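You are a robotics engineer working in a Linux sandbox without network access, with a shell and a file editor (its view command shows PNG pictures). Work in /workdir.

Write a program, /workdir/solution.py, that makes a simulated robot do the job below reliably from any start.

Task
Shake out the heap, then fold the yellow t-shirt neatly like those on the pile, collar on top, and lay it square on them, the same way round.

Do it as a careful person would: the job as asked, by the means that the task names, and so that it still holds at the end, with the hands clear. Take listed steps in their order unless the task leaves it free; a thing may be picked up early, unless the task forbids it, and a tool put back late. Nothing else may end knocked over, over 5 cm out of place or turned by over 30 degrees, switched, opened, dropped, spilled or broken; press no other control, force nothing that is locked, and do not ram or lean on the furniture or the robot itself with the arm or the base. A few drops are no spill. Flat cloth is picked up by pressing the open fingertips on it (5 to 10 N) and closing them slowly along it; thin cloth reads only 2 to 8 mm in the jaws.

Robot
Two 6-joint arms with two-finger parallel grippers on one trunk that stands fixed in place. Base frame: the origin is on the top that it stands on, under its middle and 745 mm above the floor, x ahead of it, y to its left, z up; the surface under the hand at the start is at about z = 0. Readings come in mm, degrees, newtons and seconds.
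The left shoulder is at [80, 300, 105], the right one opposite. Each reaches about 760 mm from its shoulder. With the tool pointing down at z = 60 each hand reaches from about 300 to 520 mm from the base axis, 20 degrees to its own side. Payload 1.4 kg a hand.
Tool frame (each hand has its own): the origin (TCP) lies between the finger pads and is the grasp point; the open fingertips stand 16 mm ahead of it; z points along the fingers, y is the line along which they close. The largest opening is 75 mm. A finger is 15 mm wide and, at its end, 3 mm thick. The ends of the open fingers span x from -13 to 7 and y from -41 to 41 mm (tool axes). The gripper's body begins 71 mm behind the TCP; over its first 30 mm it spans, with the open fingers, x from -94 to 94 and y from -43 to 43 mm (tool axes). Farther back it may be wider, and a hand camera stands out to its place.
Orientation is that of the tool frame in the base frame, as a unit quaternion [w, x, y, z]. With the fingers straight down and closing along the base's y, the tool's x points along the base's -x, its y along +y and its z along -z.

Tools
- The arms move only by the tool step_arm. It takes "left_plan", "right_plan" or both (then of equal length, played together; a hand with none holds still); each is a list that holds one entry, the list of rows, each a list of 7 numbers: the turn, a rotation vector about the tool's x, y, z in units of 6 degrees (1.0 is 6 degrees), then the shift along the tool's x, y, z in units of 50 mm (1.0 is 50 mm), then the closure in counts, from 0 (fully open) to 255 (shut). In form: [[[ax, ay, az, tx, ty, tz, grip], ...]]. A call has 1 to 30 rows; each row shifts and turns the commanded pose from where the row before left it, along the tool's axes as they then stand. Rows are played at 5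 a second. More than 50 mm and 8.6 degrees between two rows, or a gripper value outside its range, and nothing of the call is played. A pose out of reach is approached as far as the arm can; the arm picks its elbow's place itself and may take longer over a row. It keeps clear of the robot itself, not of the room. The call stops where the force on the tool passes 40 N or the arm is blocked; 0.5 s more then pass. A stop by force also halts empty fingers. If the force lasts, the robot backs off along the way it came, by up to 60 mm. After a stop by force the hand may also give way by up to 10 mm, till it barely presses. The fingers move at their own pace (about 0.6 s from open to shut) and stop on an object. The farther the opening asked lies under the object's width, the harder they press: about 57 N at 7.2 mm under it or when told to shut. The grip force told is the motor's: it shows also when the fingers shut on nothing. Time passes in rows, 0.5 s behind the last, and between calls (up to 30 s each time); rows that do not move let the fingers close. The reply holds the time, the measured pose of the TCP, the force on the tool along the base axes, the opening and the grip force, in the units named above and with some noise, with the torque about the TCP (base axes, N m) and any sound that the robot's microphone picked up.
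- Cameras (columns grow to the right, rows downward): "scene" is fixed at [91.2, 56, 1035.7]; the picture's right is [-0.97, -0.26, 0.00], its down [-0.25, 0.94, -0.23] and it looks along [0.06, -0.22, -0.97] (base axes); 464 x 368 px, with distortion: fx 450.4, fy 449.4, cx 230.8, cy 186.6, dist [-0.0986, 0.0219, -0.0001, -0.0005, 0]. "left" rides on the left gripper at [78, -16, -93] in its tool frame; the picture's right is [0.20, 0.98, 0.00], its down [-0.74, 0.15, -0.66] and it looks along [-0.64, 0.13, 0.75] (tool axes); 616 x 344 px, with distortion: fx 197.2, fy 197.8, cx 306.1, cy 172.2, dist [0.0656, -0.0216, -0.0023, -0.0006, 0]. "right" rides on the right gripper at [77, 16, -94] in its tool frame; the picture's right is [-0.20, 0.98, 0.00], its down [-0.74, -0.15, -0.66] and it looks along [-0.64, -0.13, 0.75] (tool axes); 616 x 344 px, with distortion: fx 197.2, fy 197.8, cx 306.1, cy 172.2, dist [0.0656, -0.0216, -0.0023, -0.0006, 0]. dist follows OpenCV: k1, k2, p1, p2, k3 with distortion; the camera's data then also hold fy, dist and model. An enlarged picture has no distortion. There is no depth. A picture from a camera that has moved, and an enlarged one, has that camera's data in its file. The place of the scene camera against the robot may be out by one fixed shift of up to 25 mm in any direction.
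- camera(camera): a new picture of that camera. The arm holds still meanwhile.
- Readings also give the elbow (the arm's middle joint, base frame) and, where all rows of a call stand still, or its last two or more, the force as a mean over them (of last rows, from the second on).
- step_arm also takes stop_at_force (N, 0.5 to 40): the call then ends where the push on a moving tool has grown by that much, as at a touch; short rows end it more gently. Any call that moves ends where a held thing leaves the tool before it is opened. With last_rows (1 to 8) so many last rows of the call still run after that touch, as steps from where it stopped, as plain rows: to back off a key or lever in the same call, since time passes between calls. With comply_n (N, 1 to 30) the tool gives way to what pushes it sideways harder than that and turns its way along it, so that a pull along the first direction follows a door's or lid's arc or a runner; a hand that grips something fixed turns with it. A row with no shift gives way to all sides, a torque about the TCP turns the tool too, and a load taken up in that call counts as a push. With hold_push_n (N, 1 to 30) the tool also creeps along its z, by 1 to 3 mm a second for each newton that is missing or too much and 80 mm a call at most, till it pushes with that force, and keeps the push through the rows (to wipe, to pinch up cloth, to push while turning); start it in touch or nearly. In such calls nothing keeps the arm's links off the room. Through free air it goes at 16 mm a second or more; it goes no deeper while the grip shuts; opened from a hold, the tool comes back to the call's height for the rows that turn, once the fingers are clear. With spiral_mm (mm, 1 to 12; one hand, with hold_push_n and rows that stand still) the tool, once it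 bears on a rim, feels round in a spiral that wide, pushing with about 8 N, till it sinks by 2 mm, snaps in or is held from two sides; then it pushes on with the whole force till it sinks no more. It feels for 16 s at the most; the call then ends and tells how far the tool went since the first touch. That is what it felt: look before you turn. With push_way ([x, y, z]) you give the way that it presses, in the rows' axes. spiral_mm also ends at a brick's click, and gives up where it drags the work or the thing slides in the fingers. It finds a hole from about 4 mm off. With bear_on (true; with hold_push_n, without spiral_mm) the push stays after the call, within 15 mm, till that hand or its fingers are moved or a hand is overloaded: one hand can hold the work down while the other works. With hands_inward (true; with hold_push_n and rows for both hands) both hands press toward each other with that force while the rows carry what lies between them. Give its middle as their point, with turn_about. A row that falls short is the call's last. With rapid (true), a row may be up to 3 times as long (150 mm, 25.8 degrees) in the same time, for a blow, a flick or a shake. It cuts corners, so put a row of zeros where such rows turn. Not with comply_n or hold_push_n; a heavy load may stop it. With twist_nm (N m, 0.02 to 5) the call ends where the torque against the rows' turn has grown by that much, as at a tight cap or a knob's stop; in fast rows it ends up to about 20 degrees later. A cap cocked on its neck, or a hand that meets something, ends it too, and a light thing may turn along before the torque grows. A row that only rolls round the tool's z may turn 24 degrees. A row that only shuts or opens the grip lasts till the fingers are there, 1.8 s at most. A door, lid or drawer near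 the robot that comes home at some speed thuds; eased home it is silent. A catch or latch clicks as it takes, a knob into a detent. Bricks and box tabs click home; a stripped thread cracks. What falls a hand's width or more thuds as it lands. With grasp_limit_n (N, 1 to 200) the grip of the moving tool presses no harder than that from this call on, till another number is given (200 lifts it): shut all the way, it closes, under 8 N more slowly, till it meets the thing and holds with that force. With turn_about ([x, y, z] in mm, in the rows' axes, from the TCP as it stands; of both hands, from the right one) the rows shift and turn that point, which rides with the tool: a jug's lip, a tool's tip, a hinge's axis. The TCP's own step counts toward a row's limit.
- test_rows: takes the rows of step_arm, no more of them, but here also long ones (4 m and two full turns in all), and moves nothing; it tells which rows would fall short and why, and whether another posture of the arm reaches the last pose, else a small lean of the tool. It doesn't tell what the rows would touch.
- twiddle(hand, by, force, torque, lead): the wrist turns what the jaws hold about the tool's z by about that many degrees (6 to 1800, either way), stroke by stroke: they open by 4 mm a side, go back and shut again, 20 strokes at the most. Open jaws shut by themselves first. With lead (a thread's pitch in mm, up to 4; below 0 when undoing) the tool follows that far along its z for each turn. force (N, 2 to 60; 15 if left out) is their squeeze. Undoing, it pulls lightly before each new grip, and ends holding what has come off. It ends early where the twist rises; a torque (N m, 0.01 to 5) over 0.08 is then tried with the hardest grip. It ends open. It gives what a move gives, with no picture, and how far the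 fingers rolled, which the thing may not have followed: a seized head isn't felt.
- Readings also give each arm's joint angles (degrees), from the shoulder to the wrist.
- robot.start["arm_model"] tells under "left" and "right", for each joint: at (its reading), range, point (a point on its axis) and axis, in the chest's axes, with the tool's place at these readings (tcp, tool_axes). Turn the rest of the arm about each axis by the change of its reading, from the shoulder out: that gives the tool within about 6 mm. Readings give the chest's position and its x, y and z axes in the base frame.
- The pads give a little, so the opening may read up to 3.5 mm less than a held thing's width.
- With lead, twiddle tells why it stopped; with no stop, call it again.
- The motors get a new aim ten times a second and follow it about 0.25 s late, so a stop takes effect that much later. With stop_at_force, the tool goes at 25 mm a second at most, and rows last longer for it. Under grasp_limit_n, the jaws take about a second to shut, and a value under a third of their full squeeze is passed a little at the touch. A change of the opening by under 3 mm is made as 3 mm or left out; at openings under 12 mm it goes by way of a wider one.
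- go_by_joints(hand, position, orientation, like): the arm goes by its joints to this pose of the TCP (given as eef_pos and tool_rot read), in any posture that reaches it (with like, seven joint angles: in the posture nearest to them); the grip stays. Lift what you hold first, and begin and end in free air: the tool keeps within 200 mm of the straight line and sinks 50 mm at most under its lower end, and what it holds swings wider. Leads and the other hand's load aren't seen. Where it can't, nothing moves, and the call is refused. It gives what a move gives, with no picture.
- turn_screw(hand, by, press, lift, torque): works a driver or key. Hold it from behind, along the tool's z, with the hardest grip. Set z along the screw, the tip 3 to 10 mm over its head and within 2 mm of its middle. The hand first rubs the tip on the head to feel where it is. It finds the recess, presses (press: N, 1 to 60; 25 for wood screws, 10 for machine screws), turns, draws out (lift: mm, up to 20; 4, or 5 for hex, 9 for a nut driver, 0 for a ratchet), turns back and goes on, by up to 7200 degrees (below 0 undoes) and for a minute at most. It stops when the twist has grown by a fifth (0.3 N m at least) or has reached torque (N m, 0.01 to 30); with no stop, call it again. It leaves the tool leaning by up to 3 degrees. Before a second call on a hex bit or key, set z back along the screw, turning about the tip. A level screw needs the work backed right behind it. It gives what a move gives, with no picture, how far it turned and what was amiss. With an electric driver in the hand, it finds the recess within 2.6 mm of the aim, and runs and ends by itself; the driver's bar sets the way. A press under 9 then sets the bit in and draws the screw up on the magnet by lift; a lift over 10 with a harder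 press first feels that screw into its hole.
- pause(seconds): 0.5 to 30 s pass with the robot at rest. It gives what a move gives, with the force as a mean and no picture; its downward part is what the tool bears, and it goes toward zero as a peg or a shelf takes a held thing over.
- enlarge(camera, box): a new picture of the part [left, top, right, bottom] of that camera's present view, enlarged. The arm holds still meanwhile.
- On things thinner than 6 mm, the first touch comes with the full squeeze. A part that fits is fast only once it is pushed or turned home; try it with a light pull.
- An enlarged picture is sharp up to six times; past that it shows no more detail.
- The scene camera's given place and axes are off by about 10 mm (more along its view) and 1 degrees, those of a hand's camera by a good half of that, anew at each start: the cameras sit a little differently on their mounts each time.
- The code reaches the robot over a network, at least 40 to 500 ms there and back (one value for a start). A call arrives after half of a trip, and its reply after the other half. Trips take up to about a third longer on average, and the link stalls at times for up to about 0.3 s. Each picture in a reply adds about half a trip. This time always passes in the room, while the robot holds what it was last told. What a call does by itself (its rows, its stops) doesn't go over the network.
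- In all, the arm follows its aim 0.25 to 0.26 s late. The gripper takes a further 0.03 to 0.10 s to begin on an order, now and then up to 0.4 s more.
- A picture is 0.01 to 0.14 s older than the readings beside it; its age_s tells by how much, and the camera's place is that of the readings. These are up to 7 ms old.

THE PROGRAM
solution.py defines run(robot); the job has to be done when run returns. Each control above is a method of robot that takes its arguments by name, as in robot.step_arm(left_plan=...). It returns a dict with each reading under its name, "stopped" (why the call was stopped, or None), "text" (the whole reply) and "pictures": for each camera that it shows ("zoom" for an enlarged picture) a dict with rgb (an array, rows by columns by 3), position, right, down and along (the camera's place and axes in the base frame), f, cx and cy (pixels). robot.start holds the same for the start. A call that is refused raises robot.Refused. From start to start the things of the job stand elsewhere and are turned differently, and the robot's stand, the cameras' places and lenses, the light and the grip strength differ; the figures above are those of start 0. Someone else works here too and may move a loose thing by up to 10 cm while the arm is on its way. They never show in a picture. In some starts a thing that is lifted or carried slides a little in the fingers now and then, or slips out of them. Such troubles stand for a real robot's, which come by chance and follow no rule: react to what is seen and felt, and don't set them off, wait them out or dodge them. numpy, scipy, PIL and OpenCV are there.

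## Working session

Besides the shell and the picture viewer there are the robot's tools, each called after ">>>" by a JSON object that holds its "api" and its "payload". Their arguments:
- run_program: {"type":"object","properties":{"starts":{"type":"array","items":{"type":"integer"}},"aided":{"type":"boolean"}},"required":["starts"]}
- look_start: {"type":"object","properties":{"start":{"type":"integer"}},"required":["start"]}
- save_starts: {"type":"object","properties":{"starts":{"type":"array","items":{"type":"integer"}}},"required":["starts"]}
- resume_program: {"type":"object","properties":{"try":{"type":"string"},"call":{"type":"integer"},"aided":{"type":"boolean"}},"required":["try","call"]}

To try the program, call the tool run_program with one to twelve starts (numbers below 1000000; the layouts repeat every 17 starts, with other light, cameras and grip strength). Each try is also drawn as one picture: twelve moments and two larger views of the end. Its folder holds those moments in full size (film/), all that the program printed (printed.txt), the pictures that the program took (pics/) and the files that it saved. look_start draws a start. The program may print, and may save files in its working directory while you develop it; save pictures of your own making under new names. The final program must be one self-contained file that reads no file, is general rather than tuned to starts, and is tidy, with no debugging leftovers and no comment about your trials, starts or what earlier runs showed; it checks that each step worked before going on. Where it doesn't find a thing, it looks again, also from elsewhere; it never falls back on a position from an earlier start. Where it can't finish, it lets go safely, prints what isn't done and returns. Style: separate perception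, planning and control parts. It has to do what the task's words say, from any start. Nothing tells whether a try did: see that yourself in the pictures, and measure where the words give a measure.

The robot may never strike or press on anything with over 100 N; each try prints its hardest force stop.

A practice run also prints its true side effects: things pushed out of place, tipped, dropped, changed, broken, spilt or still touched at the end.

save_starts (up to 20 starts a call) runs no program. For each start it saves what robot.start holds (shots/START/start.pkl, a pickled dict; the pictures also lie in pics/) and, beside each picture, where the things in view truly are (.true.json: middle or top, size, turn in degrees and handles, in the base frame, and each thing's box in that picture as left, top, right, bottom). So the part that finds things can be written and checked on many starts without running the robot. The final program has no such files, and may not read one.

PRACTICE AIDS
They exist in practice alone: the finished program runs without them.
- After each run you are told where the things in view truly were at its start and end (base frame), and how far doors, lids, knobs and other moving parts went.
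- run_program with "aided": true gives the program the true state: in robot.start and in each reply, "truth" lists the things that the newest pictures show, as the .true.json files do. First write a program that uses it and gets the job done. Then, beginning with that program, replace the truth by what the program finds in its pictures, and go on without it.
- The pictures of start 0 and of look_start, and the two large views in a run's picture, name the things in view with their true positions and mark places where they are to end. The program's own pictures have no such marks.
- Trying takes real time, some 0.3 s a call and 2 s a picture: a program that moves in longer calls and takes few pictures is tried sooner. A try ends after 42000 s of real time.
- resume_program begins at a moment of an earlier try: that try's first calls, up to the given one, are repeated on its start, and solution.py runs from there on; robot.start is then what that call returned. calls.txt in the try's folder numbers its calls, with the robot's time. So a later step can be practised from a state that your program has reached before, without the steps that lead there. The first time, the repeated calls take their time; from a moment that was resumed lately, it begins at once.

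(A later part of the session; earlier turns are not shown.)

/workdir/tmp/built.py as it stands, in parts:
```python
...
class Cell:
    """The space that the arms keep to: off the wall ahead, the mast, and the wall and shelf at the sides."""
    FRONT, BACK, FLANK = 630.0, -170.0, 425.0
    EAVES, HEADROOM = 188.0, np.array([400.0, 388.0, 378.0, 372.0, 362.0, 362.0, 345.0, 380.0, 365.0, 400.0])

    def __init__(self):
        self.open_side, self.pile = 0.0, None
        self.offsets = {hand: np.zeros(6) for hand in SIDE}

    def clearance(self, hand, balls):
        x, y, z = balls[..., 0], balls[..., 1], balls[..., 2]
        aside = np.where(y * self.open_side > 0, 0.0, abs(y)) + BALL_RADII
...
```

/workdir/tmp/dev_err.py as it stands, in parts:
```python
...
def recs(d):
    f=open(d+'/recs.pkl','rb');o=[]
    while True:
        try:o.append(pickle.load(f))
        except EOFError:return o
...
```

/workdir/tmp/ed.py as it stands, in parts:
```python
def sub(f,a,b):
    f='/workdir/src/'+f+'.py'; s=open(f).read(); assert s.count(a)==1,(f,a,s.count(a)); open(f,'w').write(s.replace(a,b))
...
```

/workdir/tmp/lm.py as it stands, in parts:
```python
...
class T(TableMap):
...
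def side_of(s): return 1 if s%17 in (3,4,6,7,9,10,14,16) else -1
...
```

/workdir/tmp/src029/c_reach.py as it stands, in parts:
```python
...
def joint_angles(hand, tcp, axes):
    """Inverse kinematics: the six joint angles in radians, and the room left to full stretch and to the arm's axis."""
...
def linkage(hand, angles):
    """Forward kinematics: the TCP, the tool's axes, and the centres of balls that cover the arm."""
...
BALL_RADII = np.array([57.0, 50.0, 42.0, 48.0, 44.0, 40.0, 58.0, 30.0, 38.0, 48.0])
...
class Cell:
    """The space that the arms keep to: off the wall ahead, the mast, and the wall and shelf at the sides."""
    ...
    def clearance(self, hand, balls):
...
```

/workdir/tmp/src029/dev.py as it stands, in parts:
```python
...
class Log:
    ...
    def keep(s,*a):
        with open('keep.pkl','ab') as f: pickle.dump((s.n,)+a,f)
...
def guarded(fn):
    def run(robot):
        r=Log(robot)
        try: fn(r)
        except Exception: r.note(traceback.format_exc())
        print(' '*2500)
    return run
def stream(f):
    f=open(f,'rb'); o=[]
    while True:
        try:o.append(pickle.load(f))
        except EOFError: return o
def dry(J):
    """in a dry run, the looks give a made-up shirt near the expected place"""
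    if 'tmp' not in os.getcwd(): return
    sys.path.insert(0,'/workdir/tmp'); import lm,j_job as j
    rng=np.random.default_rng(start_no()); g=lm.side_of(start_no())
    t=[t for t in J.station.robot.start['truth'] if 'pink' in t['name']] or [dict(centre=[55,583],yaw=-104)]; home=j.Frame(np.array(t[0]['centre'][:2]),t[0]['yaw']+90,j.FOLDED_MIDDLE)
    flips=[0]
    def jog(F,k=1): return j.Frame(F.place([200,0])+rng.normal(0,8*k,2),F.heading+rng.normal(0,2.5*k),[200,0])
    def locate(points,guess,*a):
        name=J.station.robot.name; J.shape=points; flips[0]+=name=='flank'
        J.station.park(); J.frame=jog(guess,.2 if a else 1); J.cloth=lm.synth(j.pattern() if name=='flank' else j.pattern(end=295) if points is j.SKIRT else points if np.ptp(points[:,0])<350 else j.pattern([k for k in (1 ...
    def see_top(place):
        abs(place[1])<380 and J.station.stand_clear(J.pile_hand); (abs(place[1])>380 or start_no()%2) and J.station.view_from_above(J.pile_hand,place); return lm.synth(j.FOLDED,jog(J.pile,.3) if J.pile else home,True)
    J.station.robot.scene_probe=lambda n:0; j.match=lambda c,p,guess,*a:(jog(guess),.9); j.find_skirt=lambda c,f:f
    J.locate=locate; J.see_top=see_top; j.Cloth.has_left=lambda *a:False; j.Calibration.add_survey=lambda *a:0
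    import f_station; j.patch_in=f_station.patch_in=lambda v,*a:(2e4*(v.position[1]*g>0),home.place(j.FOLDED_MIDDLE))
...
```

```bash
cd /workdir/runs/032_start143; grep "^#\|STOP\|Error" log.txt | cut -c1-300
```

```text
# T pink [423.0, 134.0] -88.0 board-p [5. 6.] yellow-p [-7. -2.] neck-p [107.  -9.] own-p [[60, 32], [84, -63], [27, 44], [55, -24]] top 88.0
# down [475.4   2.5  -1.5] [ 1.9 -3.9  5.2]
# pushed [436.  192.7  -0.2] [436.6 199.2   1.8] [20.2 11.4 28.4] [19.7 10.7 29.3] [ 2.3 -3.2  0.2]
# back [349.5 276.3] 20 -> [369.4 277.6] 18 0.97 [('t-s', 372.0, 266.0, 88.0), ('pin', 379.0, 269.0, -73.0), ('gre', 388.0, 281.0, -76.0), ('oar', 382.0, 276.0, -74.0)]
# down [437.5 148.5   2.1] [0.4 0.4 0.8]
# pushed [360.7 320.9   0.6] [356.7 324.7   0.4] [ 22.2 -11.6  20.5] [ 21.6 -12.6  20.8] [ 2.  -1.5 -0.5]
# back [296.9 410.7] 22 -> [299.5 397.1] 26 0.84 [('t-s', 309.0, 392.0, 87.0), ('pin', 315.0, 396.0, -67.0), ('oar', 317.0, 404.0, -68.0)]
# down [361.2 266.9   2.1] [ 0.  -0.7  1.6]
# pushed [265.  435.7   7.5] [263.2 442.2   0.4] [ 22.  -11.8  19.6] [ 21.6 -12.6  20.8] [-0.6 -2.1  2.2]
# back [225.6 537. ] 22 -> [228.9 528. ] 23 0.7 [('t-s', 247.0, 517.0, 87.0), ('pin', 254.0, 521.0, -70.0), ('gre', 262.0, 531.0, -73.0), ('oar', 256.0, 529.0, -71.0)]
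# down [292.5 397.7   1.6] [0.3 0.1 1.5]
# pushed [199.4 578.6   5.7] [196.7 585.    0.4] [ 21.9 -11.8  20. ] [ 21.6 -12.6  20.8] [-1.4 -2.5  0.1]
# back [151.7 676.9] 22 -> [184.1 680.3] 21 0.88 [('t-s', 187.0, 665.0, 87.0), ('pin', 194.0, 668.0, -72.0), ('oar', 196.0, 677.0, -73.0)]
# down [355.3 709.8   5.1] [ 0.2 -0.1  1.8]
# pushed [289.1 694.    1.5] [283.  690.2   2.5] [-68.6 -24.9  20.7] [-68.4 -26.1  19.8] [6.4 1.2 2.5]
# back [151.7 676.9] 22 -> [158.  674.3] 20 0.92 [('t-s', 166.0, 662.0, 87.0), ('pin', 173.0, 666.0, -72.0), ('oar', 175.0, 674.0, -73.0)]
# T pink [173.0, 666.0] -72.0 board-p [2. 8.] yellow-p [-7. -4.] neck-p [106.  20.] own-p [[49, 47], [97, -39], [14, 50], [59, -8]] top 87.0
```

```bash
cd /workdir; cd tmp; cat k1.py; python k1.py 029 1.1; python k2.py 029
```

```text
# k1.py RUNS [scale] : top maps in the pink's true frame with its rectangle (red) and the 25 mm limit (blue); hem corners h,i, cuffs A,B, neck N
import sys; from lm import *
sc=float(sys.argv[2]) if len(sys.argv)>2 else 1.0; ims=[]
for run in sys.argv[1].split(','):
  for d in sorted(glob.glob(f'/workdir/runs/{run}_start*'),key=lambda r:(side_of(int(r.split('start')[-1])),int(r.split('start')[-1]))):
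    s=d.split('start')[-1]
    try: M=[m for m in stream(d+'/maps.pkl') if m[0][8:-4]=='top']
    except FileNotFoundError: continue
    for f,_,lines,truth in M:
        T={t['name'][7:10]:t for t in truth}
        if 'pin' not in T: continue
        y,p=T['t-s'],T['pin']; F=Frame(np.array(p['centre'][:2]),p['yaw']+90); t=load(d+'/'+f)
        U,W=np.meshgrid(np.arange(155,-160,-1/sc),np.arange(140,-140,-1/sc),indexing='ij')
        P=(F.place(np.stack([U,W],-1))-MAP_ORIGIN).astype(np.float32); im=cv2.remap(t.rgb[...,::-1].copy(),P[...,1],P[...,0],cv2.INTER_CUBIC)
        px=lambda q:(int((140-q[1])*sc),int((155-q[0])*sc))
        cv2.rectangle(im,px((114.5,94.5)),px((-114.5,-94.5)),(0,0,255),1); cv2.rectangle(im,px((139.5,119.5)),px((-139.5,-119.5)),(255,0,0),1)
        for q,n in zip(F.local(np.array(y['own_corners']+[y['neck']])[:,:2]),'hiABN'): cv2.putText(im,n,tuple(np.add(px(q),(-4,4)).tolist()),0,.45,(160,0,0),1)
        for q in F.local(np.array(y['corners'])[:,:2]): cv2.circle(im,px(q),3,(0,140,0),-1)
        o=F.local(lines[0]); lo,hi=o.min(0),o.max(0)
        cv2.putText(im,f'{run} {s} {"LR"[side_of(int(s))<0]} {hi[0]-lo[0]:.0f}x{hi[1]-lo[1]:.0f}',(3,13),0,.5,(0,0,0),1); ims.append(im)
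        print(run,s.rjust(3),'fold %4.0f collar %4.0f right %4.0f left %4.0f'%(-lo[0]-114.5,hi[0]-114.5,-lo[1]-94.5,hi[1]-94.5),'size',(hi-lo).round(),'h,i,A,B',F.local(np.array(y['own_corners'])[:,:2]).round().astype(int).tolist())
n=6
while len(ims)%n: ims.append(ims[0]*0)
cv2.imwrite('a.png',np.vstack([np.hstack(ims[i:i+n]) for i in range(0,len(ims),n)]))
029 136 fold    9 collar    8 right  -13 left    4 size [246. 180.] h,i,A,B [[83, 47], [40, -36], [10, 32], [41, -42]]
029 137 fold   12 collar   -5 right    0 left    2 size [236. 191.] h,i,A,B [[44, 32], [44, -43], [4, 1], [24, -53]]
029 138 fold   15 collar    8 right   -5 left    2 size [252. 185.] h,i,A,B [[70, 62], [55, -68], [51, -63], [43, -29]]
029 141 fold   -4 collar   41 right    0 left   -3 size [267. 186.] h,i,A,B [[80, 44], [25, -15], [20, 41], [62, -34]]
029 149 fold   23 collar    2 right    4 left   -9 size [254. 184.] h,i,A,B [[61, 20], [41, -15], [-48, -40], [43, -19]]
029 139 fold    5 collar    2 right   19 left   11 size [236. 219.] h,i,A,B [[58, 60], [89, -80], [29, 41], [73, -5]]
029 140 fold  -10 collar   26 right   31 left   16 size [245. 236.] h,i,A,B [[30, 63], [14, -113], [36, 43], [64, 12]]
029 143 fold   13 collar   -4 right   -4 left   18 size [238. 202.] h,i,A,B [[61, 30], [82, -66], [29, 43], [54, -26]]
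029 145 fold    7 collar   -7 right   18 left    6 size [230. 213.] h,i,A,B [[82, 54], [84, -62], [45, 49], [52, -23]]
029 146 fold   18 collar   -8 right    7 left   14 size [238. 210.] h,i,A,B [[52, 54], [85, -52], [38, 71], [61, -18]]
029 150 fold   -4 collar   17 right   20 left    9 size [242. 218.] h,i,A,B [[75, 83], [80, -90], [43, 46], [106, 2]]
029 136  |    2,  -8   24,   6 W 150 154 169 177 166 L437 |  425,  -9  370,  14 W 172 176 175 L224 |  406, -44  362,  37 W 152 167 177 L246
029 137  |   40,   8   19,  33 W 139 159 176 174 181 L432 |  379, -29  406,  43 W 185 175 177 L220 |  366, -31  365,  44 W 174 172 179 L237
029 138  |    2,  -5   29,  30 W 160 171 179 181 184 L444 |  414, -25  381,  21 W 186 182 183 L228 |  395, -59  383,  72 W 171 172 182 L251
029 141  |   25,   1   36,   5 W 155 171 181 184 183 L438 |  405, -16  383,   9 W 184 183 186 L230 |  393, -44  339,  16 W 167  58 178 L266
029 149  |    6,  -5   22,  -2 W 157 167 170 183 174 L444 |  408, -31  358,  12 W 169 175 180 L227 |  391, -28  369,   6 W 166 163 168 L253
029 139  |   20, -12    1,  20 W 163 165 172 177 178 L447 |  372, -16  412,  53 W 185 193 200 L233 |  379, -62  411,  79 W 185 197 216 L236
029 140  |   35, -83   72,   6 W 125 157 179 175 166 L429 |  370, -55  343,  78 W 217 223 184 L222 |  343, -62  330, 114 W 194 231 206 L246
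029 143  |   28,   8    4,  33 W 156 156 171 177 178 L451 |  379,  -9  425,  38 W 182 188 189 L227 |  396, -19  414,  77 W 179 188 197 L238
029 145  |    4, -26   11,   2 W 160 163 164 169 167 L446 |  397, -19  392,  51 W 179 183 187 L226 |  408, -57  411,  59 W 189 198 211 L230
029 146  |    7, -10   13,  18 W 153 156 160 161 162 L442 |  398, -16  402,  20 W 168 169 173 L232 |  390, -48  420,  58 W 159 181 204 L236
029 150  |   30,  -5    3,  11 W 156 157 165 168 171 L448 |  382, -36  405,  69 W 179 186 196 L231 |  392, -81  397,  92 W 170 194 214 L242
```

View /workdir/tmp/a.png

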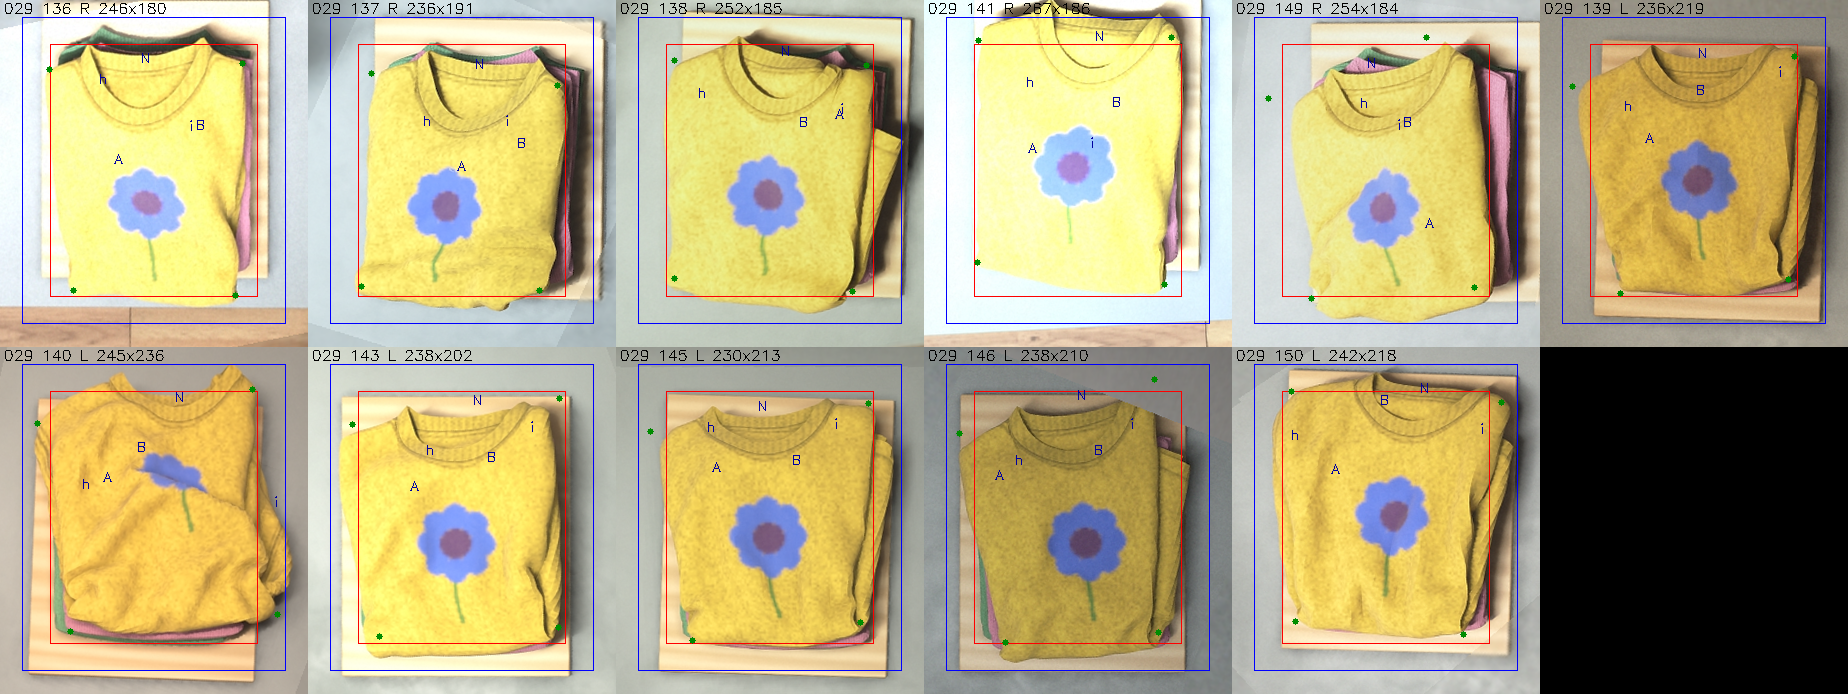

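```bash
cd /workdir/tmp; python maps.py 029_start142 'heap,cuff,hem,flank,side,rehang,tuck,half' 8 0.3 60 640 -380 380; grep -n "^# \(Missed\|Setback\|Slipped\|one by\|located\)\|STOP" ../runs/029_start142/log.txt | cut -c1-330 | head -70
```

```text
11:9 step_arm real=13 t=12.1 left_plan=11 stop_at_force=6 | l [382.9, 251.7, 16.4] F=[0, 0, 1] gap=0.0 STOP stopped in row 10 (left hand): the force on the tool changed by as much as was asked; the 
15:13 step_arm real=17 t=17.5 left_plan=11 stop_at_force=6 | l [368.3, 259.3, 13.6] F=[-2, -1, 0] gap=0.0 STOP stopped in row 10 (left hand): the force on the tool changed by as much as was asked; the 
19:17 step_arm real=21 t=22.6 left_plan=11 stop_at_force=6 | l [460.4, 250.0, 13.9] F=[-2, -1, 0] gap=0.0 STOP stopped in row 10 (left hand): the force on the tool changed by as much as was asked; the 
21:19 step_arm real=24 t=26.9 left_plan=11 stop_at_force=6 | l [468.2, 181.6, 17.2] F=[-3, 0, 0] gap=0.0 STOP stopped in row 9 (left hand): the force on the tool changed by as much as was asked; the c
26:24 step_arm real=32 t=36.3 right_plan=11 stop_at_force=6 | r [381.3, -250.2, 15.5] F=[-2, 0, 0] gap=0.0 STOP stopped in row 10 (right hand): the force on the tool changed by as much as was asked; the
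30:28 step_arm real=36 t=41.2 right_plan=11 stop_at_force=6 | r [372.6, -256.3, 16.4] F=[0, 0, 1] gap=0.0 STOP stopped in row 9 (right hand): the force on the tool changed by as much as was asked; the 
34:32 step_arm real=40 t=46.1 right_plan=11 stop_at_force=6 | r [459.9, -248.1, 14.2] F=[-1, -1, 0] gap=0.0 STOP stopped in row 10 (right hand): the force on the tool changed by as much as was asked; the
36:34 step_arm real=43 t=50.4 right_plan=11 stop_at_force=6 | r [468.2, -180.9, 15.9] F=[-2, -1, 0] gap=0.0 STOP stopped in row 10 (right hand): the force on the tool changed by as much as was asked; the
53:47 step_arm real=670 t=83.4 left_plan=16 right_plan=16 stop_at_force=7 | l [554.7, 364.3, 450.9] F=[-1, -1, -1] gap=1.8 | r [549.2, -81.8, 451.7] F=[1, 2, 0] gap=3.6 STOP stopped in row 16 (right hand): the force on the tool changed by as much as was asked; the
68:# located cuff [481.   45.8] -174.5 0.8 103046.0
115:# located cuff [480.5  59.4] -172.7 0.96 100291.0
140:# located hem [149.5   0.2] -0.5 0.75 132970.0
166:# located flank [363.7  98.9] -95.1 0.54 69948.0
196:# located cuff [414.9 -36.7] 151.9 0.33 81994.0
213:177 step_arm real=2381 t=239.5 left_plan=10 right_plan=10 stop_at_force=7 | l [547.9, 355.0, 460.1] F=[1, -2, 0] gap=1.8 | r [546.6, -113.7, 447.9] F=[4, 5, 1] gap=2.5 STOP stopped in row 10 (right hand): the force on the tool changed by as much as was asked; the
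227:# located cuff [504.7   0.8] 179.2 0.69 110171.0
266:# located cuff [524.   -2.5] 177.1 1.0 111514.0
293:# Missed the fingers did not catch the cloth
302:# located hem [554.5  -4.5] 171.1 0.93 109448.0
328:# located hem [122.3  -1.9] 9.6 0.58 129163.0
354:# located hem [108.9  -9.8] 11.9 0.79 135746.0
355:# Setback the hands cannot get to the cloth
372:301 step_arm real=3729 t=377.3 left_plan=7 right_plan=7 stop_at_force=7 | l [548.3, 337.6, 461.1] F=[2, -2, 1] gap=2.9 | r [550.2, -101.6, 451.5] F=[-1, -1, -2] gap=2.2 STOP stopped in row 6 (right hand): the force on the tool changed by as much as was asked; the 
386:# located cuff [504.9  31.7] -179.3 0.67 114731.0
423:# located hem [139.4   1.1] 3.8 0.55 126157.0
451:# located hem [111.8   5.9] 5.1 0.62 132302.0
477:# located hem [142.9   1.7] 10.2 0.66 129618.0
501:# located flank [336.1 123.8] -87.1 0.61 80986.0
532:# located cuff [486.3 -18. ] 179.0 0.51 90094.0
551:434 step_arm real=5482 t=555.3 left_plan=6 right_plan=6 stop_at_force=7 | l [549.0, 344.9, 461.1] F=[1, -2, 0] gap=2.2 | r [551.8, -106.5, 449.1] F=[-1, 0, 0] gap=3.2 STOP stopped in row 6 (right hand): the force on the tool changed by as much as was asked; the 
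565:# located cuff [506.1 -11.4] 169.7 0.72 109682.0
592:# located hem [147.7 -10. ] 5.9 0.9 143809.0
624:# located sidehang [295.8 228. ] -89.7 0.76 92049.0
663:# located rehang [295.3 208. ] -86.1 0.77 97133.0
694:# located side [286.6 205.4] -84.6 0.9 68248.0
732:# located half [276.7 213.9] -85.0 0.7 40249.0
752:584 step_arm real=6676 t=734.4 right_plan=12 left_plan=12 rapid=True | l [233.6, 33.4, 214.8] F=[-1, 0, 1] gap=54.4 | r [379.7, -124.6, 130.6] F=[6, 0, -2] gap=50.4 STOP stopped in row 8 (right hand): the arm was blocked (forearm on something outside); the com TEXT the right forearm leant on something, up to 269 N
780:585 step_arm real=6676 t=735.1 left_plan=9 right_plan=9 rapid=True | l [233.6, 33.5, 215.0] F=[1, 1, 0] gap=54.4 | r [379.4, -124.1, 129.7] F=[-1, -1, -2] gap=50.4 STOP stopped in row 1 (right hand): the arm was blocked (forearm on something outside); the com TEXT the right forearm leant on something, up to 39 N
797:601 step_arm real=6718 t=760.5 left_plan=11 right_plan=11 rapid=True | l [205.4, 510.5, 294.6] F=[0, 0, -1] gap=74.9 | r [379.1, -124.1, 131.1] F=[0, 0, 2] gap=74.9 STOP stopped in row 2 (right hand): the arm was blocked; the commanded pose is now the measured TEXT the right forearm leant on something, up to 25 N
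```

View /workdir/tmp/a.png

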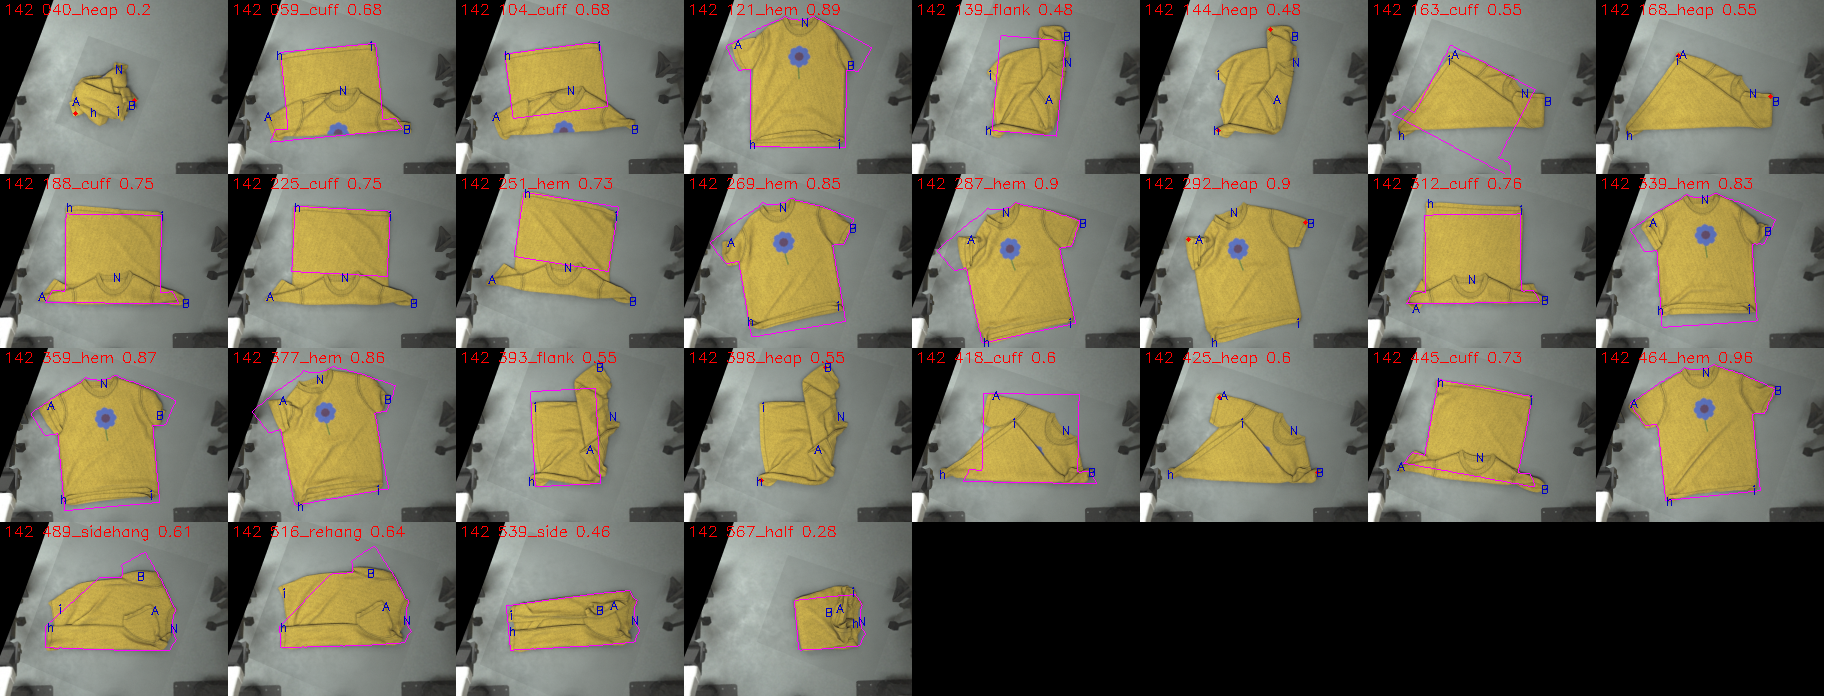

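```bash
cd /workdir/tmp; sed -n 744,756p ../runs/029_start142/log.txt | cut -c1-520; grep -l "leant" ../runs/0*/log.txt; grep -h "leant" ../runs/0*/log.txt | sed 's/.*TEXT//' | sort | uniq -c; cat > n3.py <<'EOF'
from lm import *
from c_reach import *
R=stream('/workdir/runs/029_start142/recs.pkl')
st=[k for k in stream('/workdir/runs/029_start142/keep.pkl') if k[1]=='state'][-1]; off=st[2]['right']; print(np.degrees(off))
C=Cell(); C.open_side=1
for n,name,kw,r in R:
    if n in (583,584,585,601) and 'right_eef_pos' in r:
        print(n,r['text'][-400:] if n==584 else '',r['right_joint angles'],r['right_elbow'])
        t=np.array(r['right_eef_pos']); a=Rotation.from_quat(r['right_tool_rot'],scalar_first=True).as_matrix()
        ang=joint_angles('right',t,a)[0]+off; b=linkage('right',ang)[2]; print(np.degrees(ang)); print(b.round()[:8].tolist(), C.clearance('right',b))
    if n==584:
        p=[x for x in R if x[0]<584 and 'right_eef_pos' in x[3]][-1][3]; t=np.array(p['right_eef_pos']); a=Rotation.from_quat(p['right_tool_rot'],scalar_first=True)
        for row in kw['right_plan'][0]:
            t=t+a.apply(np.array(row[3:6])*50); a=a*Rotation.from_rotvec(np.array(row[:3])*6,degrees=True)
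            ang=joint_angles('right',t,a.as_matrix())[0]+off; b=linkage('right',ang)[2]; print('  ',t.round(),np.degrees(ang).round(),b.round()[:6].astype(int).tolist(),C.clearance('right',b).round())
EOF
python n3.py
```

```text
577 go_by_joints real=6659 t=722.0 hand=left position=[405.90812067158686, 146.43797438777707, 136.5075126026003] orientation=[0.11246687848623041, -0.06817021451679137, 0.991313664773616, -0.001114059873144178] like=[22.2, 22.6, 0.0, 79.9, 66.0, 95.8, 31.1]
578 step_arm real=6660 t=723.8 left_plan=6 right_plan=6 rapid=True | l [305.9, 472.8, 173.3] F=[1, 1, 2] gap=74.9 | r [427.3, -319.9, 111.6] F=[0, 0, 2] gap=50.4
579 camera real=6661 t=None camera=scene TRUE own=[[301, -193, 17], [405, -192, 6], [338, -103, 31], [352, -141, 5]] neck=[308, -213, 2] open=0.28 top=57.0
580 enlarge real=6662 t=None camera=scene box=[165, 215, 310, 330] TRUE own=[[301, -193, 17], [405, -192, 6], [338, -103, 31], [352, -141, 5]] neck=[308, -213, 2] open=0.28 top=57.0
581 enlarge real=6662 t=None camera=scene box=[165, 253, 310, 368] TRUE own=[[301, -193, 17], [405, -192, 6], [338, -103, 31], [352, -141, 5]] neck=[308, -213, 2] open=0.28 top=57.0
582 step_arm real=6664 t=726.4 left_plan=6 rapid=True | l [290.0, 146.4, 352.7] F=[0, 0, -2] gap=0.0
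583 camera real=6665 t=None camera=left TRUE own=[[301, -193, 17], [405, -192, 6], [338, -103, 31], [352, -141, 5]] neck=[308, -213, 2] open=0.28 top=57.0
# pile [419.9 167.2] 15.9 0.99 36363.0 [289.5   1.2] [('t-s', 306.0, -103.0, 57.0), ('pin', 417.0, 155.0, -76.0), ('gre', 426.0, 169.0, -78.0), ('oar', 420.0, 162.0, -77.0)]
584 step_arm real=6676 t=734.4 right_plan=12 left_plan=12 rapid=True | l [233.6, 33.4, 214.8] F=[-1, 0, 1] gap=54.4 | r [379.7, -124.6, 130.6] F=[6, 0, -2] gap=50.4 STOP stopped in row 8 (right hand): the arm was blocked (forearm on something outside); the com TEXT the right forearm leant on something, up to 269 N
# Traceback (most recent call last):
  File "/workdir/src/j_job.py", line 256, in run
    part()
    ~~~~^^
../runs/006_start5/log.txt
../runs/006_start7/log.txt
../runs/006_start8/log.txt
../runs/010_start7/log.txt
../runs/011_start10/log.txt
../runs/020_start0/log.txt
../runs/020_start7/log.txt
../runs/029_start142/log.txt
      1  the left forearm leant on something, up to 13 N; hardest press of base, trunk or arm so far: 45 N; stops so far: 1
      1  the left forearm leant on something, up to 14 N
      1  the left forearm leant on something, up to 16 N; hardest press of base, trunk or arm so far: 45 N; stops so far: 1
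      1  the left forearm leant on something, up to 20 N; hardest press of base, trunk or arm so far: 45 N; stops so far: 1
      1  the left forearm leant on something, up to 25 N; hardest press of base, trunk or arm so far: 48 N; stops so far: 2
      1  the left forearm leant on something, up to 35 N
      1  the left forearm leant on something, up to 42 N; hardest press of base, trunk or arm so far: 42 N; stops so far: 1
      1  the left forearm leant on something, up to 44 N; hardest press of base, trunk or arm so far: 45 N; stops so far: 2
      1  the left forearm leant on something, up to 45 N; hardest press of base, trunk or arm so far: 45 N; stops so far: 1
      1  the left forearm leant on something, up to 48 N; hardest press of base, trunk or arm so far: 48 N; stops so far: 2
      2  the right forearm leant on something, up to 12 N
      1  the right forearm leant on something, up to 13 N
      2  the right forearm leant on something, up to 14 N
      1  the right forearm leant on something, up to 17 N
      2  the right forearm leant on something, up to 18 N
      1  the right forearm leant on something, up to 25 N
      1  the right forearm leant on something, up to 269 N
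      1  the right forearm leant on something, up to 27 N
      1  the right forearm leant on something, up to 30 N
      1  the right forearm leant on something, up to 32 N; hardest press of base, trunk or arm so far: 80 N; stops so far: 2
      1  the right forearm leant on something, up to 39 N
      1  the right forearm leant on something, up to 41 N
      1  the right forearm leant on something, up to 42 N; hardest press of base, trunk or arm so far: 80 N; stops so far: 2
      1  the right forearm leant on something, up to 49 N; hardest press of base, trunk or arm so far: 80 N; stops so far: 2
      1  the right forearm leant on something, up to 7 N
      1  the right forearm leant on something, up to 79 N
      1  the right forearm leant on something, up to 81 N; hardest press of base, trunk or arm so far: 80 N; stops so far: 1
      1  the right forearm leant on something, up to 93 N
[ 0.9  0.5 -0.1 -3.1  2.5 -2.1]
584  about the tool's z of: [80.0, -160.0]
the right forearm leant on something, up to 269 N
chest position: [0.2, -0.1, 104.9]
chest axes: [[1.0, 0.0001, -0.0002], [-0.0001, 1.0, 0.0001], [0.0002, -0.0001, 1.0]]
hardest press of base, trunk or arm so far: 254 N
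stops so far: 1
stopped in row 8 (right hand): the arm was blocked (forearm on something outside); the commanded pose is now the measured one [6.8, 11.4, 0.0, 105.7, 44.0, 43.6, 31.1] [132.1, -291.0, 363.8]
[  7.7  12.  105.5  40.8  48.9  28.9]
[[134.0, -290.0, 363.0], [209.0, -280.0, 391.0], [285.0, -270.0, 352.0], [377.0, -257.0, 303.0], [464.0, -245.0, 258.0], [404.0, -253.0, 234.0], [413.0, -202.0, 194.0], [296.0, -164.0, 204.0]] -3.4625714993867405
   [ 428. -319.  126.] [ -5. -19. 145. -15.   8.   3.] [[-6, -294, 355], [73, -301, 372], [143, -308, 322], [227, -316, 260], [319, -324, 295], [296, -322, 234]] 16.0
   [ 419. -265.  127.] [ -4. -19. 144. -13.  21.  15.] [[-5, -295, 355], [74, -301, 372], [144, -306, 322], [229, -312, 261], [322, -319, 292], [297, -317, 232]] 16.0
   [ 411. -218.  128.] [ -3. -14. 142. -12.  34.  26.] [[16, -298, 361], [95, -302, 376], [163, -305, 323], [246, -309, 259], [341, -314, 285], [312, -313, 226]] 12.0
   [ 405. -182.  130.] [ -2.  -6. 134.  -3.  46.  32.] [[52, -300, 368], [132, -302, 382], [199, -304, 329], [282, -306, 265], [380, -309, 276], [343, -308, 223]] 6.0
   [ 398. -150.  131.] [  2.   4. 122.  13.  54.  33.] [[98, -299, 368], [177, -297, 386], [246, -295, 335], [331, -293, 274], [429, -290, 261], [380, -291, 218]] 2.0
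   [ 389. -120.  133.] [  8.  14. 103.  41.  51.  29.] [[145, -288, 361], [220, -278, 389], [295, -268, 350], [388, -255, 301], [475, -243, 257], [415, -251, 233]] -1.0
   [380. -88. 136.] [17. 25. 82. 64. 39. 32.] [[186, -263, 345], [252, -243, 386], [331, -220, 361], [427, -191, 330], [500, -170, 267], [438, -188, 256]] 2.0
   [373. -48. 137.] [28. 30. 68. 74. 20. 44.] [[194, -227, 333], [249, -198, 385], [324, -157, 374], [415, -108, 359], [481, -72, 296], [425, -102, 286]] 3.0
   [367. -15. 138.] [37. 36. 55. 81.  6. 53.] [[199, -194, 319], [242, -160, 378], [311, -108, 376], [394, -44, 374], [454, 1, 310], [403, -38, 301]] 10.0
   [368. -16. 118.] [41. 36. 58. 78. -4. 56.] [[193, -185, 318], [237, -146, 374], [302, -90, 367], [381, -22, 359], [436, 27, 294], [388, -15, 285]] 14.0
   [368. -16. 100.] [ 44.  38.  59.  78. -12.  59.] [[192, -172, 312], [236, -129, 365], [297, -70, 354], [371, 3, 342], [422, 52, 273], [376, 7, 268]] 23.0
   [369. -16.  87.] [ 47.  41.  58.  79. -21.  62.] [[190, -158, 305], [233, -112, 355], [290, -49, 342], [361, 27, 325], [406, 76, 253], [362, 28, 251]] 33.0
585  [6.9, 11.6, 0.0, 105.7, 43.8, 43.5, 31.1] [132.1, -291.0, 363.8]
[  7.8  12.1 105.7  40.7  48.9  29. ]
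[[135.0, -290.0, 363.0], [210.0, -279.0, 391.0], [285.0, -269.0, 351.0], [377.0, -257.0, 302.0], [464.0, -245.0, 257.0], [404.0, -253.0, 233.0], [413.0, -201.0, 193.0], [296.0, -163.0, 204.0]] -3.1197718138141113
601  [6.7, 11.8, 0.0, 105.5, 44.2, 42.6, 31.0] [133.0, -291.0, 363.0]
[  7.5  12.4 105.4  41.1  49.9  28.8]
[[136.0, -290.0, 363.0], [211.0, -280.0, 391.0], [287.0, -270.0, 351.0], [379.0, -258.0, 302.0], [465.0, -246.0, 256.0], [405.0, -254.0, 233.0], [414.0, -202.0, 193.0], [297.0, -165.0, 205.0]] -2.7389515367008244
```

```bash
cd /workdir/tmp; cat dry.sh fake.py; cat > n4.py <<'EOF'
# highest planned balls under the shelf, per run
from lm import *
from c_reach import *
import sys
for d in sorted(glob.glob(sys.argv[1])):
    s=int(d.split('start')[-1]); g=side_of(s); h='right' if g>0 else 'left'
    try: R=stream(d+'/recs.pkl'); S=[k for k in stream(d+'/keep.pkl') if k[1]=='state']
    except FileNotFoundError: continue
    top=np.zeros(10); at=[0]*10; p=None; many=0
    for n,name,kw,r in R:
        if h+'_plan' in kw and p is not None:
            off=([np.zeros(6)]+[k[2][h] for k in S if k[0]<n])[-1] if not S or S[0][0]<n or n<37 else S[0][2][h]
            t=np.array(p[h+'_eef_pos']); a=Rotation.from_quat(p[h+'_tool_rot'],scalar_first=True); T=[];A=[]
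            for row in kw[h+'_plan'][0]:
                for _ in range(2):
                    t=t+a.apply(np.array(row[3:6])*25); a=a*Rotation.from_rotvec(np.array(row[:3])*3,degrees=True); T.append(t); A.append(a.as_matrix())
            b=linkage(h,joint_angles(h,np.array(T),np.array(A))[0]+off)[2]; z=np.where(-g*b[...,1]+BALL_RADII>200,b[...,2],0).max(0)
            many+=z[1]>378
            for k in range(10):
                if z[k]>top[k]: top[k]=z[k]; at[k]=n
        if h+'_eef_pos' in r: p=r
    print(d.split('/')[-1],top.round().astype(int)[:9],at[1:4],many)
EOF
python n4.py '/workdir/runs/029_*'
```

```text
cd /workdir; a=("$@"); n=$(( (${#a[@]}+1)/2 )); (python tmp/fake.py ${a[@]:0:n} > tmp/o1.txt 2>&1 & python tmp/fake.py ${a[@]:n} > tmp/o2.txt 2>&1; wait); cat tmp/o1.txt tmp/o2.txt | cut -c1-330
for s in "$@"; do grep -v "lies folded\|^ *$" tmp/f_start$s/out.txt | sed "s/^/$s /" | cut -c1-200; done
import sys,os,pickle,json,time,importlib.util,numpy as np
from scipy.spatial.transform import Rotation
class Fake:
    class Refused(Exception): pass
    def __init__(s,n):
        n=n if os.path.exists(f'/workdir/shots/{n}') else n%17
        s.start=pickle.load(open(f'/workdir/shots/{n}/start.pkl','rb')); s.start['truth']=json.load(open(f'/workdir/shots/{n}/pics/000_scene.true.json'))['things']; s.r=dict(s.start); s.r['text']=''
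    def step_arm(s,rapid=False,**kw):
        s.r=dict(s.r); s.r['pictures']={}; s.r['stopped']=None
        for h in ('left','right'):
            if h+'_plan' not in kw: continue
            p=np.array(s.r[h+'_eef_pos']);R=Rotation.from_quat(s.r[h+'_tool_rot'],scalar_first=True); rows=np.array(kw[h+'_plan'][0]); assert len(rows)<=30
            for w in rows:
                assert np.linalg.norm(w[:3])*6<=8.6*(3 if rapid else 1) and np.linalg.norm(w[3:6])<=(3 if rapid else 1),w
                p=p+R.apply(w[3:6]*50);R=R*Rotation.from_rotvec(w[:3]*6,degrees=True)
            if 'stop_at_force' in kw and (p+R.apply([0,0,16]))[2]<0: p[2]-=(p+R.apply([0,0,16]))[2]-1; s.r['stopped']='stopped in row 3'
            s.r[h+'_eef_pos']=p.tolist();s.r[h+'_tool_rot']=R.as_quat(scalar_first=True).tolist();s.r[h+'_finger_gap']=max(5,round(75*(1-w[6]/255),1))
            s.r[h+'_contact_force']=[0,0,max(0,3*(-(p+R.apply([0,0,16]))[2]))]
        s.r['time_s']=round(s.r['time_s']+0.6+0.2*len(rows),1); return s.r
    def go_by_joints(s,**k): return s.r
    def pause(s,seconds): return s.r
    def camera(s,camera): return dict(text='',stopped=None,truth=s.start['truth'],pictures={camera:s.start['pictures'][camera]})
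    def enlarge(s,camera,box): return dict(text='',stopped=None,truth=s.start['truth'],pictures={'zoom':s.start['pictures'][camera]})
if __name__=='__main__':
    sp=importlib.util.spec_from_file_location('sol','/workdir/solution.py');m=importlib.util.module_from_spec(sp);sp.loader.exec_module(m)
    for n in map(int,sys.argv[1:]):
        d=f'/workdir/tmp/f_start{n}';os.system('rm -rf '+d);os.makedirs(d,exist_ok=True);os.chdir(d);f=Fake(n);t=time.time()
        so=sys.stdout;sys.stdout=open('out.txt','w');m.run(f);sys.stdout=so
        L=open('log.txt').read(); print(n,'sim',f.r['time_s'],'cpu',round(time.time()-t,1),[l.strip()[:110] for l in L.strip().split('\n') if 'solution.py' in l or 'Error' in l or 'etback' in l])
029_start136 [369 394 376 365 342 292 291 273 296] [169, 191, 20] 38
029_start137 [369 394 371 357 336 296 304 273 297] [170, 197, 224] 45
029_start138 [369 392 371 361 354 296 302 264 271] [202, 161, 161] 65
029_start139 [369 390 371 374 354 312 320 305 315] [215, 296, 150] 41
029_start140 [369 398 376 370 371 309 323 303 319] [267, 340, 250] 75
029_start141 [369 394 377 371 359 297 298 250 287] [172, 196, 196] 52
029_start142 [369 398 379 372 363 307 322 327 317] [348, 584, 411] 120
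029_start143 [369 389 371 367 356 306 305 320 295] [138, 29, 29] 57
029_start145 [369 391 372 369 347 301 319 287 314] [123, 187, 63] 44
029_start146 [369 398 375 373 352 301 317 300 298] [225, 60, 60] 47
029_start149 [369 392 372 349 357 294 298 266 287] [55, 12, 12] 38
029_start150 [369 390 370 369 367 312 322 276 318] [120, 196, 58] 54
```

```bash
cd /workdir/tmp; cp ../solution.py sol_ret.py; cp sol_dev.py ../solution.py; cat ../solution.py; cat > e34.py <<'EOF'
from ed import *
sub('c_reach','np.array([400.0, 388.0, 378.0, 372.0, 362.0, 362.0, 345.0, 380.0, 365.0, 400.0])','np.array([400.0, 377.0, 370.0, 364.0, 356.0, 356.0, 340.0, 372.0, 360.0, 400.0])')
sub('dev','j.match=lambda c,p,guess,*a:(jog(guess),.9)','j.match=lambda c,p,guess,*a:(jog(guess,.4),.9)')
EOF
python e34.py; cat > ../solution.py <<'EOF'
import sys; sys.path.insert(0,'/workdir/src')
import j_job
from dev import *
def run(robot):
    j_job.V.update(hangs=7)
    guarded(j_job.run)(robot)
EOF
cd ..; time bash tmp/dry.sh 0 1 2 3 4 5 6 7 8 9 10 11 12 13 14 15 16
```

```text
import sys; sys.path.insert(0,'/workdir/src')
import j_job
from dev import *
@guarded
def run(robot):
    s=start_no()
    j_job.V.update(hangs=7,flips=int(s in (2,6,138,142)))
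    j_job.run(robot)
0 sim 298.8 cpu 21.9 []
1 sim 316.2 cpu 21.6 []
2 sim 284.8 cpu 20.5 []
3 sim 349.2 cpu 28.5 []
4 sim 348.4 cpu 25.0 []
5 sim 304.8 cpu 23.5 []
6 sim 330.8 cpu 23.7 []
7 sim 326.4 cpu 27.8 []
8 sim 297.8 cpu 20.3 []
9 sim 348.0 cpu 27.3 []
10 sim 354.6 cpu 30.0 []
11 sim 318.2 cpu 19.7 []
12 sim 305.6 cpu 21.6 []
13 sim 325.0 cpu 20.7 []
14 sim 351.2 cpu 24.2 []
15 sim 316.2 cpu 39.7 []
16 sim 346.4 cpu 25.4 []
real	3m33.453s
user	6m46.848s
sys	0m8.772s
```

```bash
cd /workdir/tmp; python n4.py '/workdir/tmp/f_start[0-9]'; python n4.py '/workdir/tmp/f_start1[0-6]'; grep -c "one by one" f_start{0..16}/log.txt | tr '\n' ' '; cat pr.py
```

```text
f_start0 [369 386 366 358 329 289 300 253 313] [136, 12, 14] 6
f_start1 [369 384 368 360 331 290 302 252 315] [145, 18, 18] 7
f_start2 [369 383 364 358 327 290 296 272 310] [131, 147, 18] 6
f_start3 [369 381 368 360 342 290 321 258 318] [39, 28, 28] 3
f_start4 [369 382 368 361 338 294 322 245 318] [44, 34, 55] 4
f_start5 [369 384 368 360 358 297 302 241 315] [140, 14, 14] 8
f_start6 [369 381 370 359 338 295 321 256 318] [115, 219, 50] 6
f_start7 [369 379 361 359 338 295 312 252 318] [86, 97, 47] 1
f_start8 [369 384 363 355 344 289 308 249 317] [136, 152, 105] 5
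f_start9 [369 381 368 360 338 292 312 256 319] [124, 37, 37] 5
f_start10 [369 381 368 360 338 295 314 254 327] [118, 30, 30] 3
f_start11 [369 386 368 360 334 290 300 261 313] [146, 14, 14] 7
f_start12 [369 384 366 362 340 289 302 252 315] [144, 12, 160] 7
f_start13 [369 384 366 362 347 290 303 244 315] [142, 158, 158] 7
f_start14 [369 381 368 360 342 290 322 261 318] [122, 34, 34] 5
f_start15 [369 384 368 364 361 300 307 253 318] [152, 97, 97] 9
f_start16 [369 383 363 361 338 295 312 234 318] [122, 36, 57] 2
f_start0/log.txt:0 f_start1/log.txt:0 f_start2/log.txt:0 f_start3/log.txt:0 f_start4/log.txt:0 f_start5/log.txt:0 f_start6/log.txt:0 f_start7/log.txt:0 f_start8/log.txt:0 f_start9/log.txt:0 f_start10/log.txt:0 f_start11/log.txt:0 f_start12/log.txt:0 f_start13/log.txt:0 f_start14/log.txt:0 f_start15/log.txt:0 f_start16/log.txt:0 # pr.py RUN starts stages names [scale] [crop]
import sys,glob,cv2,numpy as np,os
a=sys.argv; sc=float(a[5]) if len(a)>5 else .75; c=[int(v) for v in a[6].split(',')] if len(a)>6 else (160,50,470,290)
rows=[]
for s in a[2].split(','):
    for st in a[3].split(','):
        row=[]
        for h in ('left','right'):
            for n in a[4].split(','):
                f=f'/workdir/runs/{a[1]}_start{s}/probe_{st}_{n}_{h}.jpg'
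                im=cv2.imread(f) if os.path.exists(f) else np.zeros((344,616,3),np.uint8)
                im=cv2.resize(im,(616,344))[c[1]:c[3],c[0]:c[2]]; im=cv2.resize(im,None,fx=sc,fy=sc,interpolation=cv2.INTER_AREA if sc<1 else cv2.INTER_CUBIC)
                cv2.putText(im,f'{s} {st} {n} {h[0]}',(3,13),0,.45,(0,0,255),1); row.append(im)
        rows.append(np.hstack(row))
cv2.imwrite('/workdir/tmp/a.png',np.vstack(rows))
```

```bash
cd /workdir/tmp; python maps.py 029_start139,029_start140,029_start143,029_start145,029_start146,029_start150 'sidehang,rehang,_side,tuck,half' 6 0.55 150 560 -260 280
```

```text
(no output)
```

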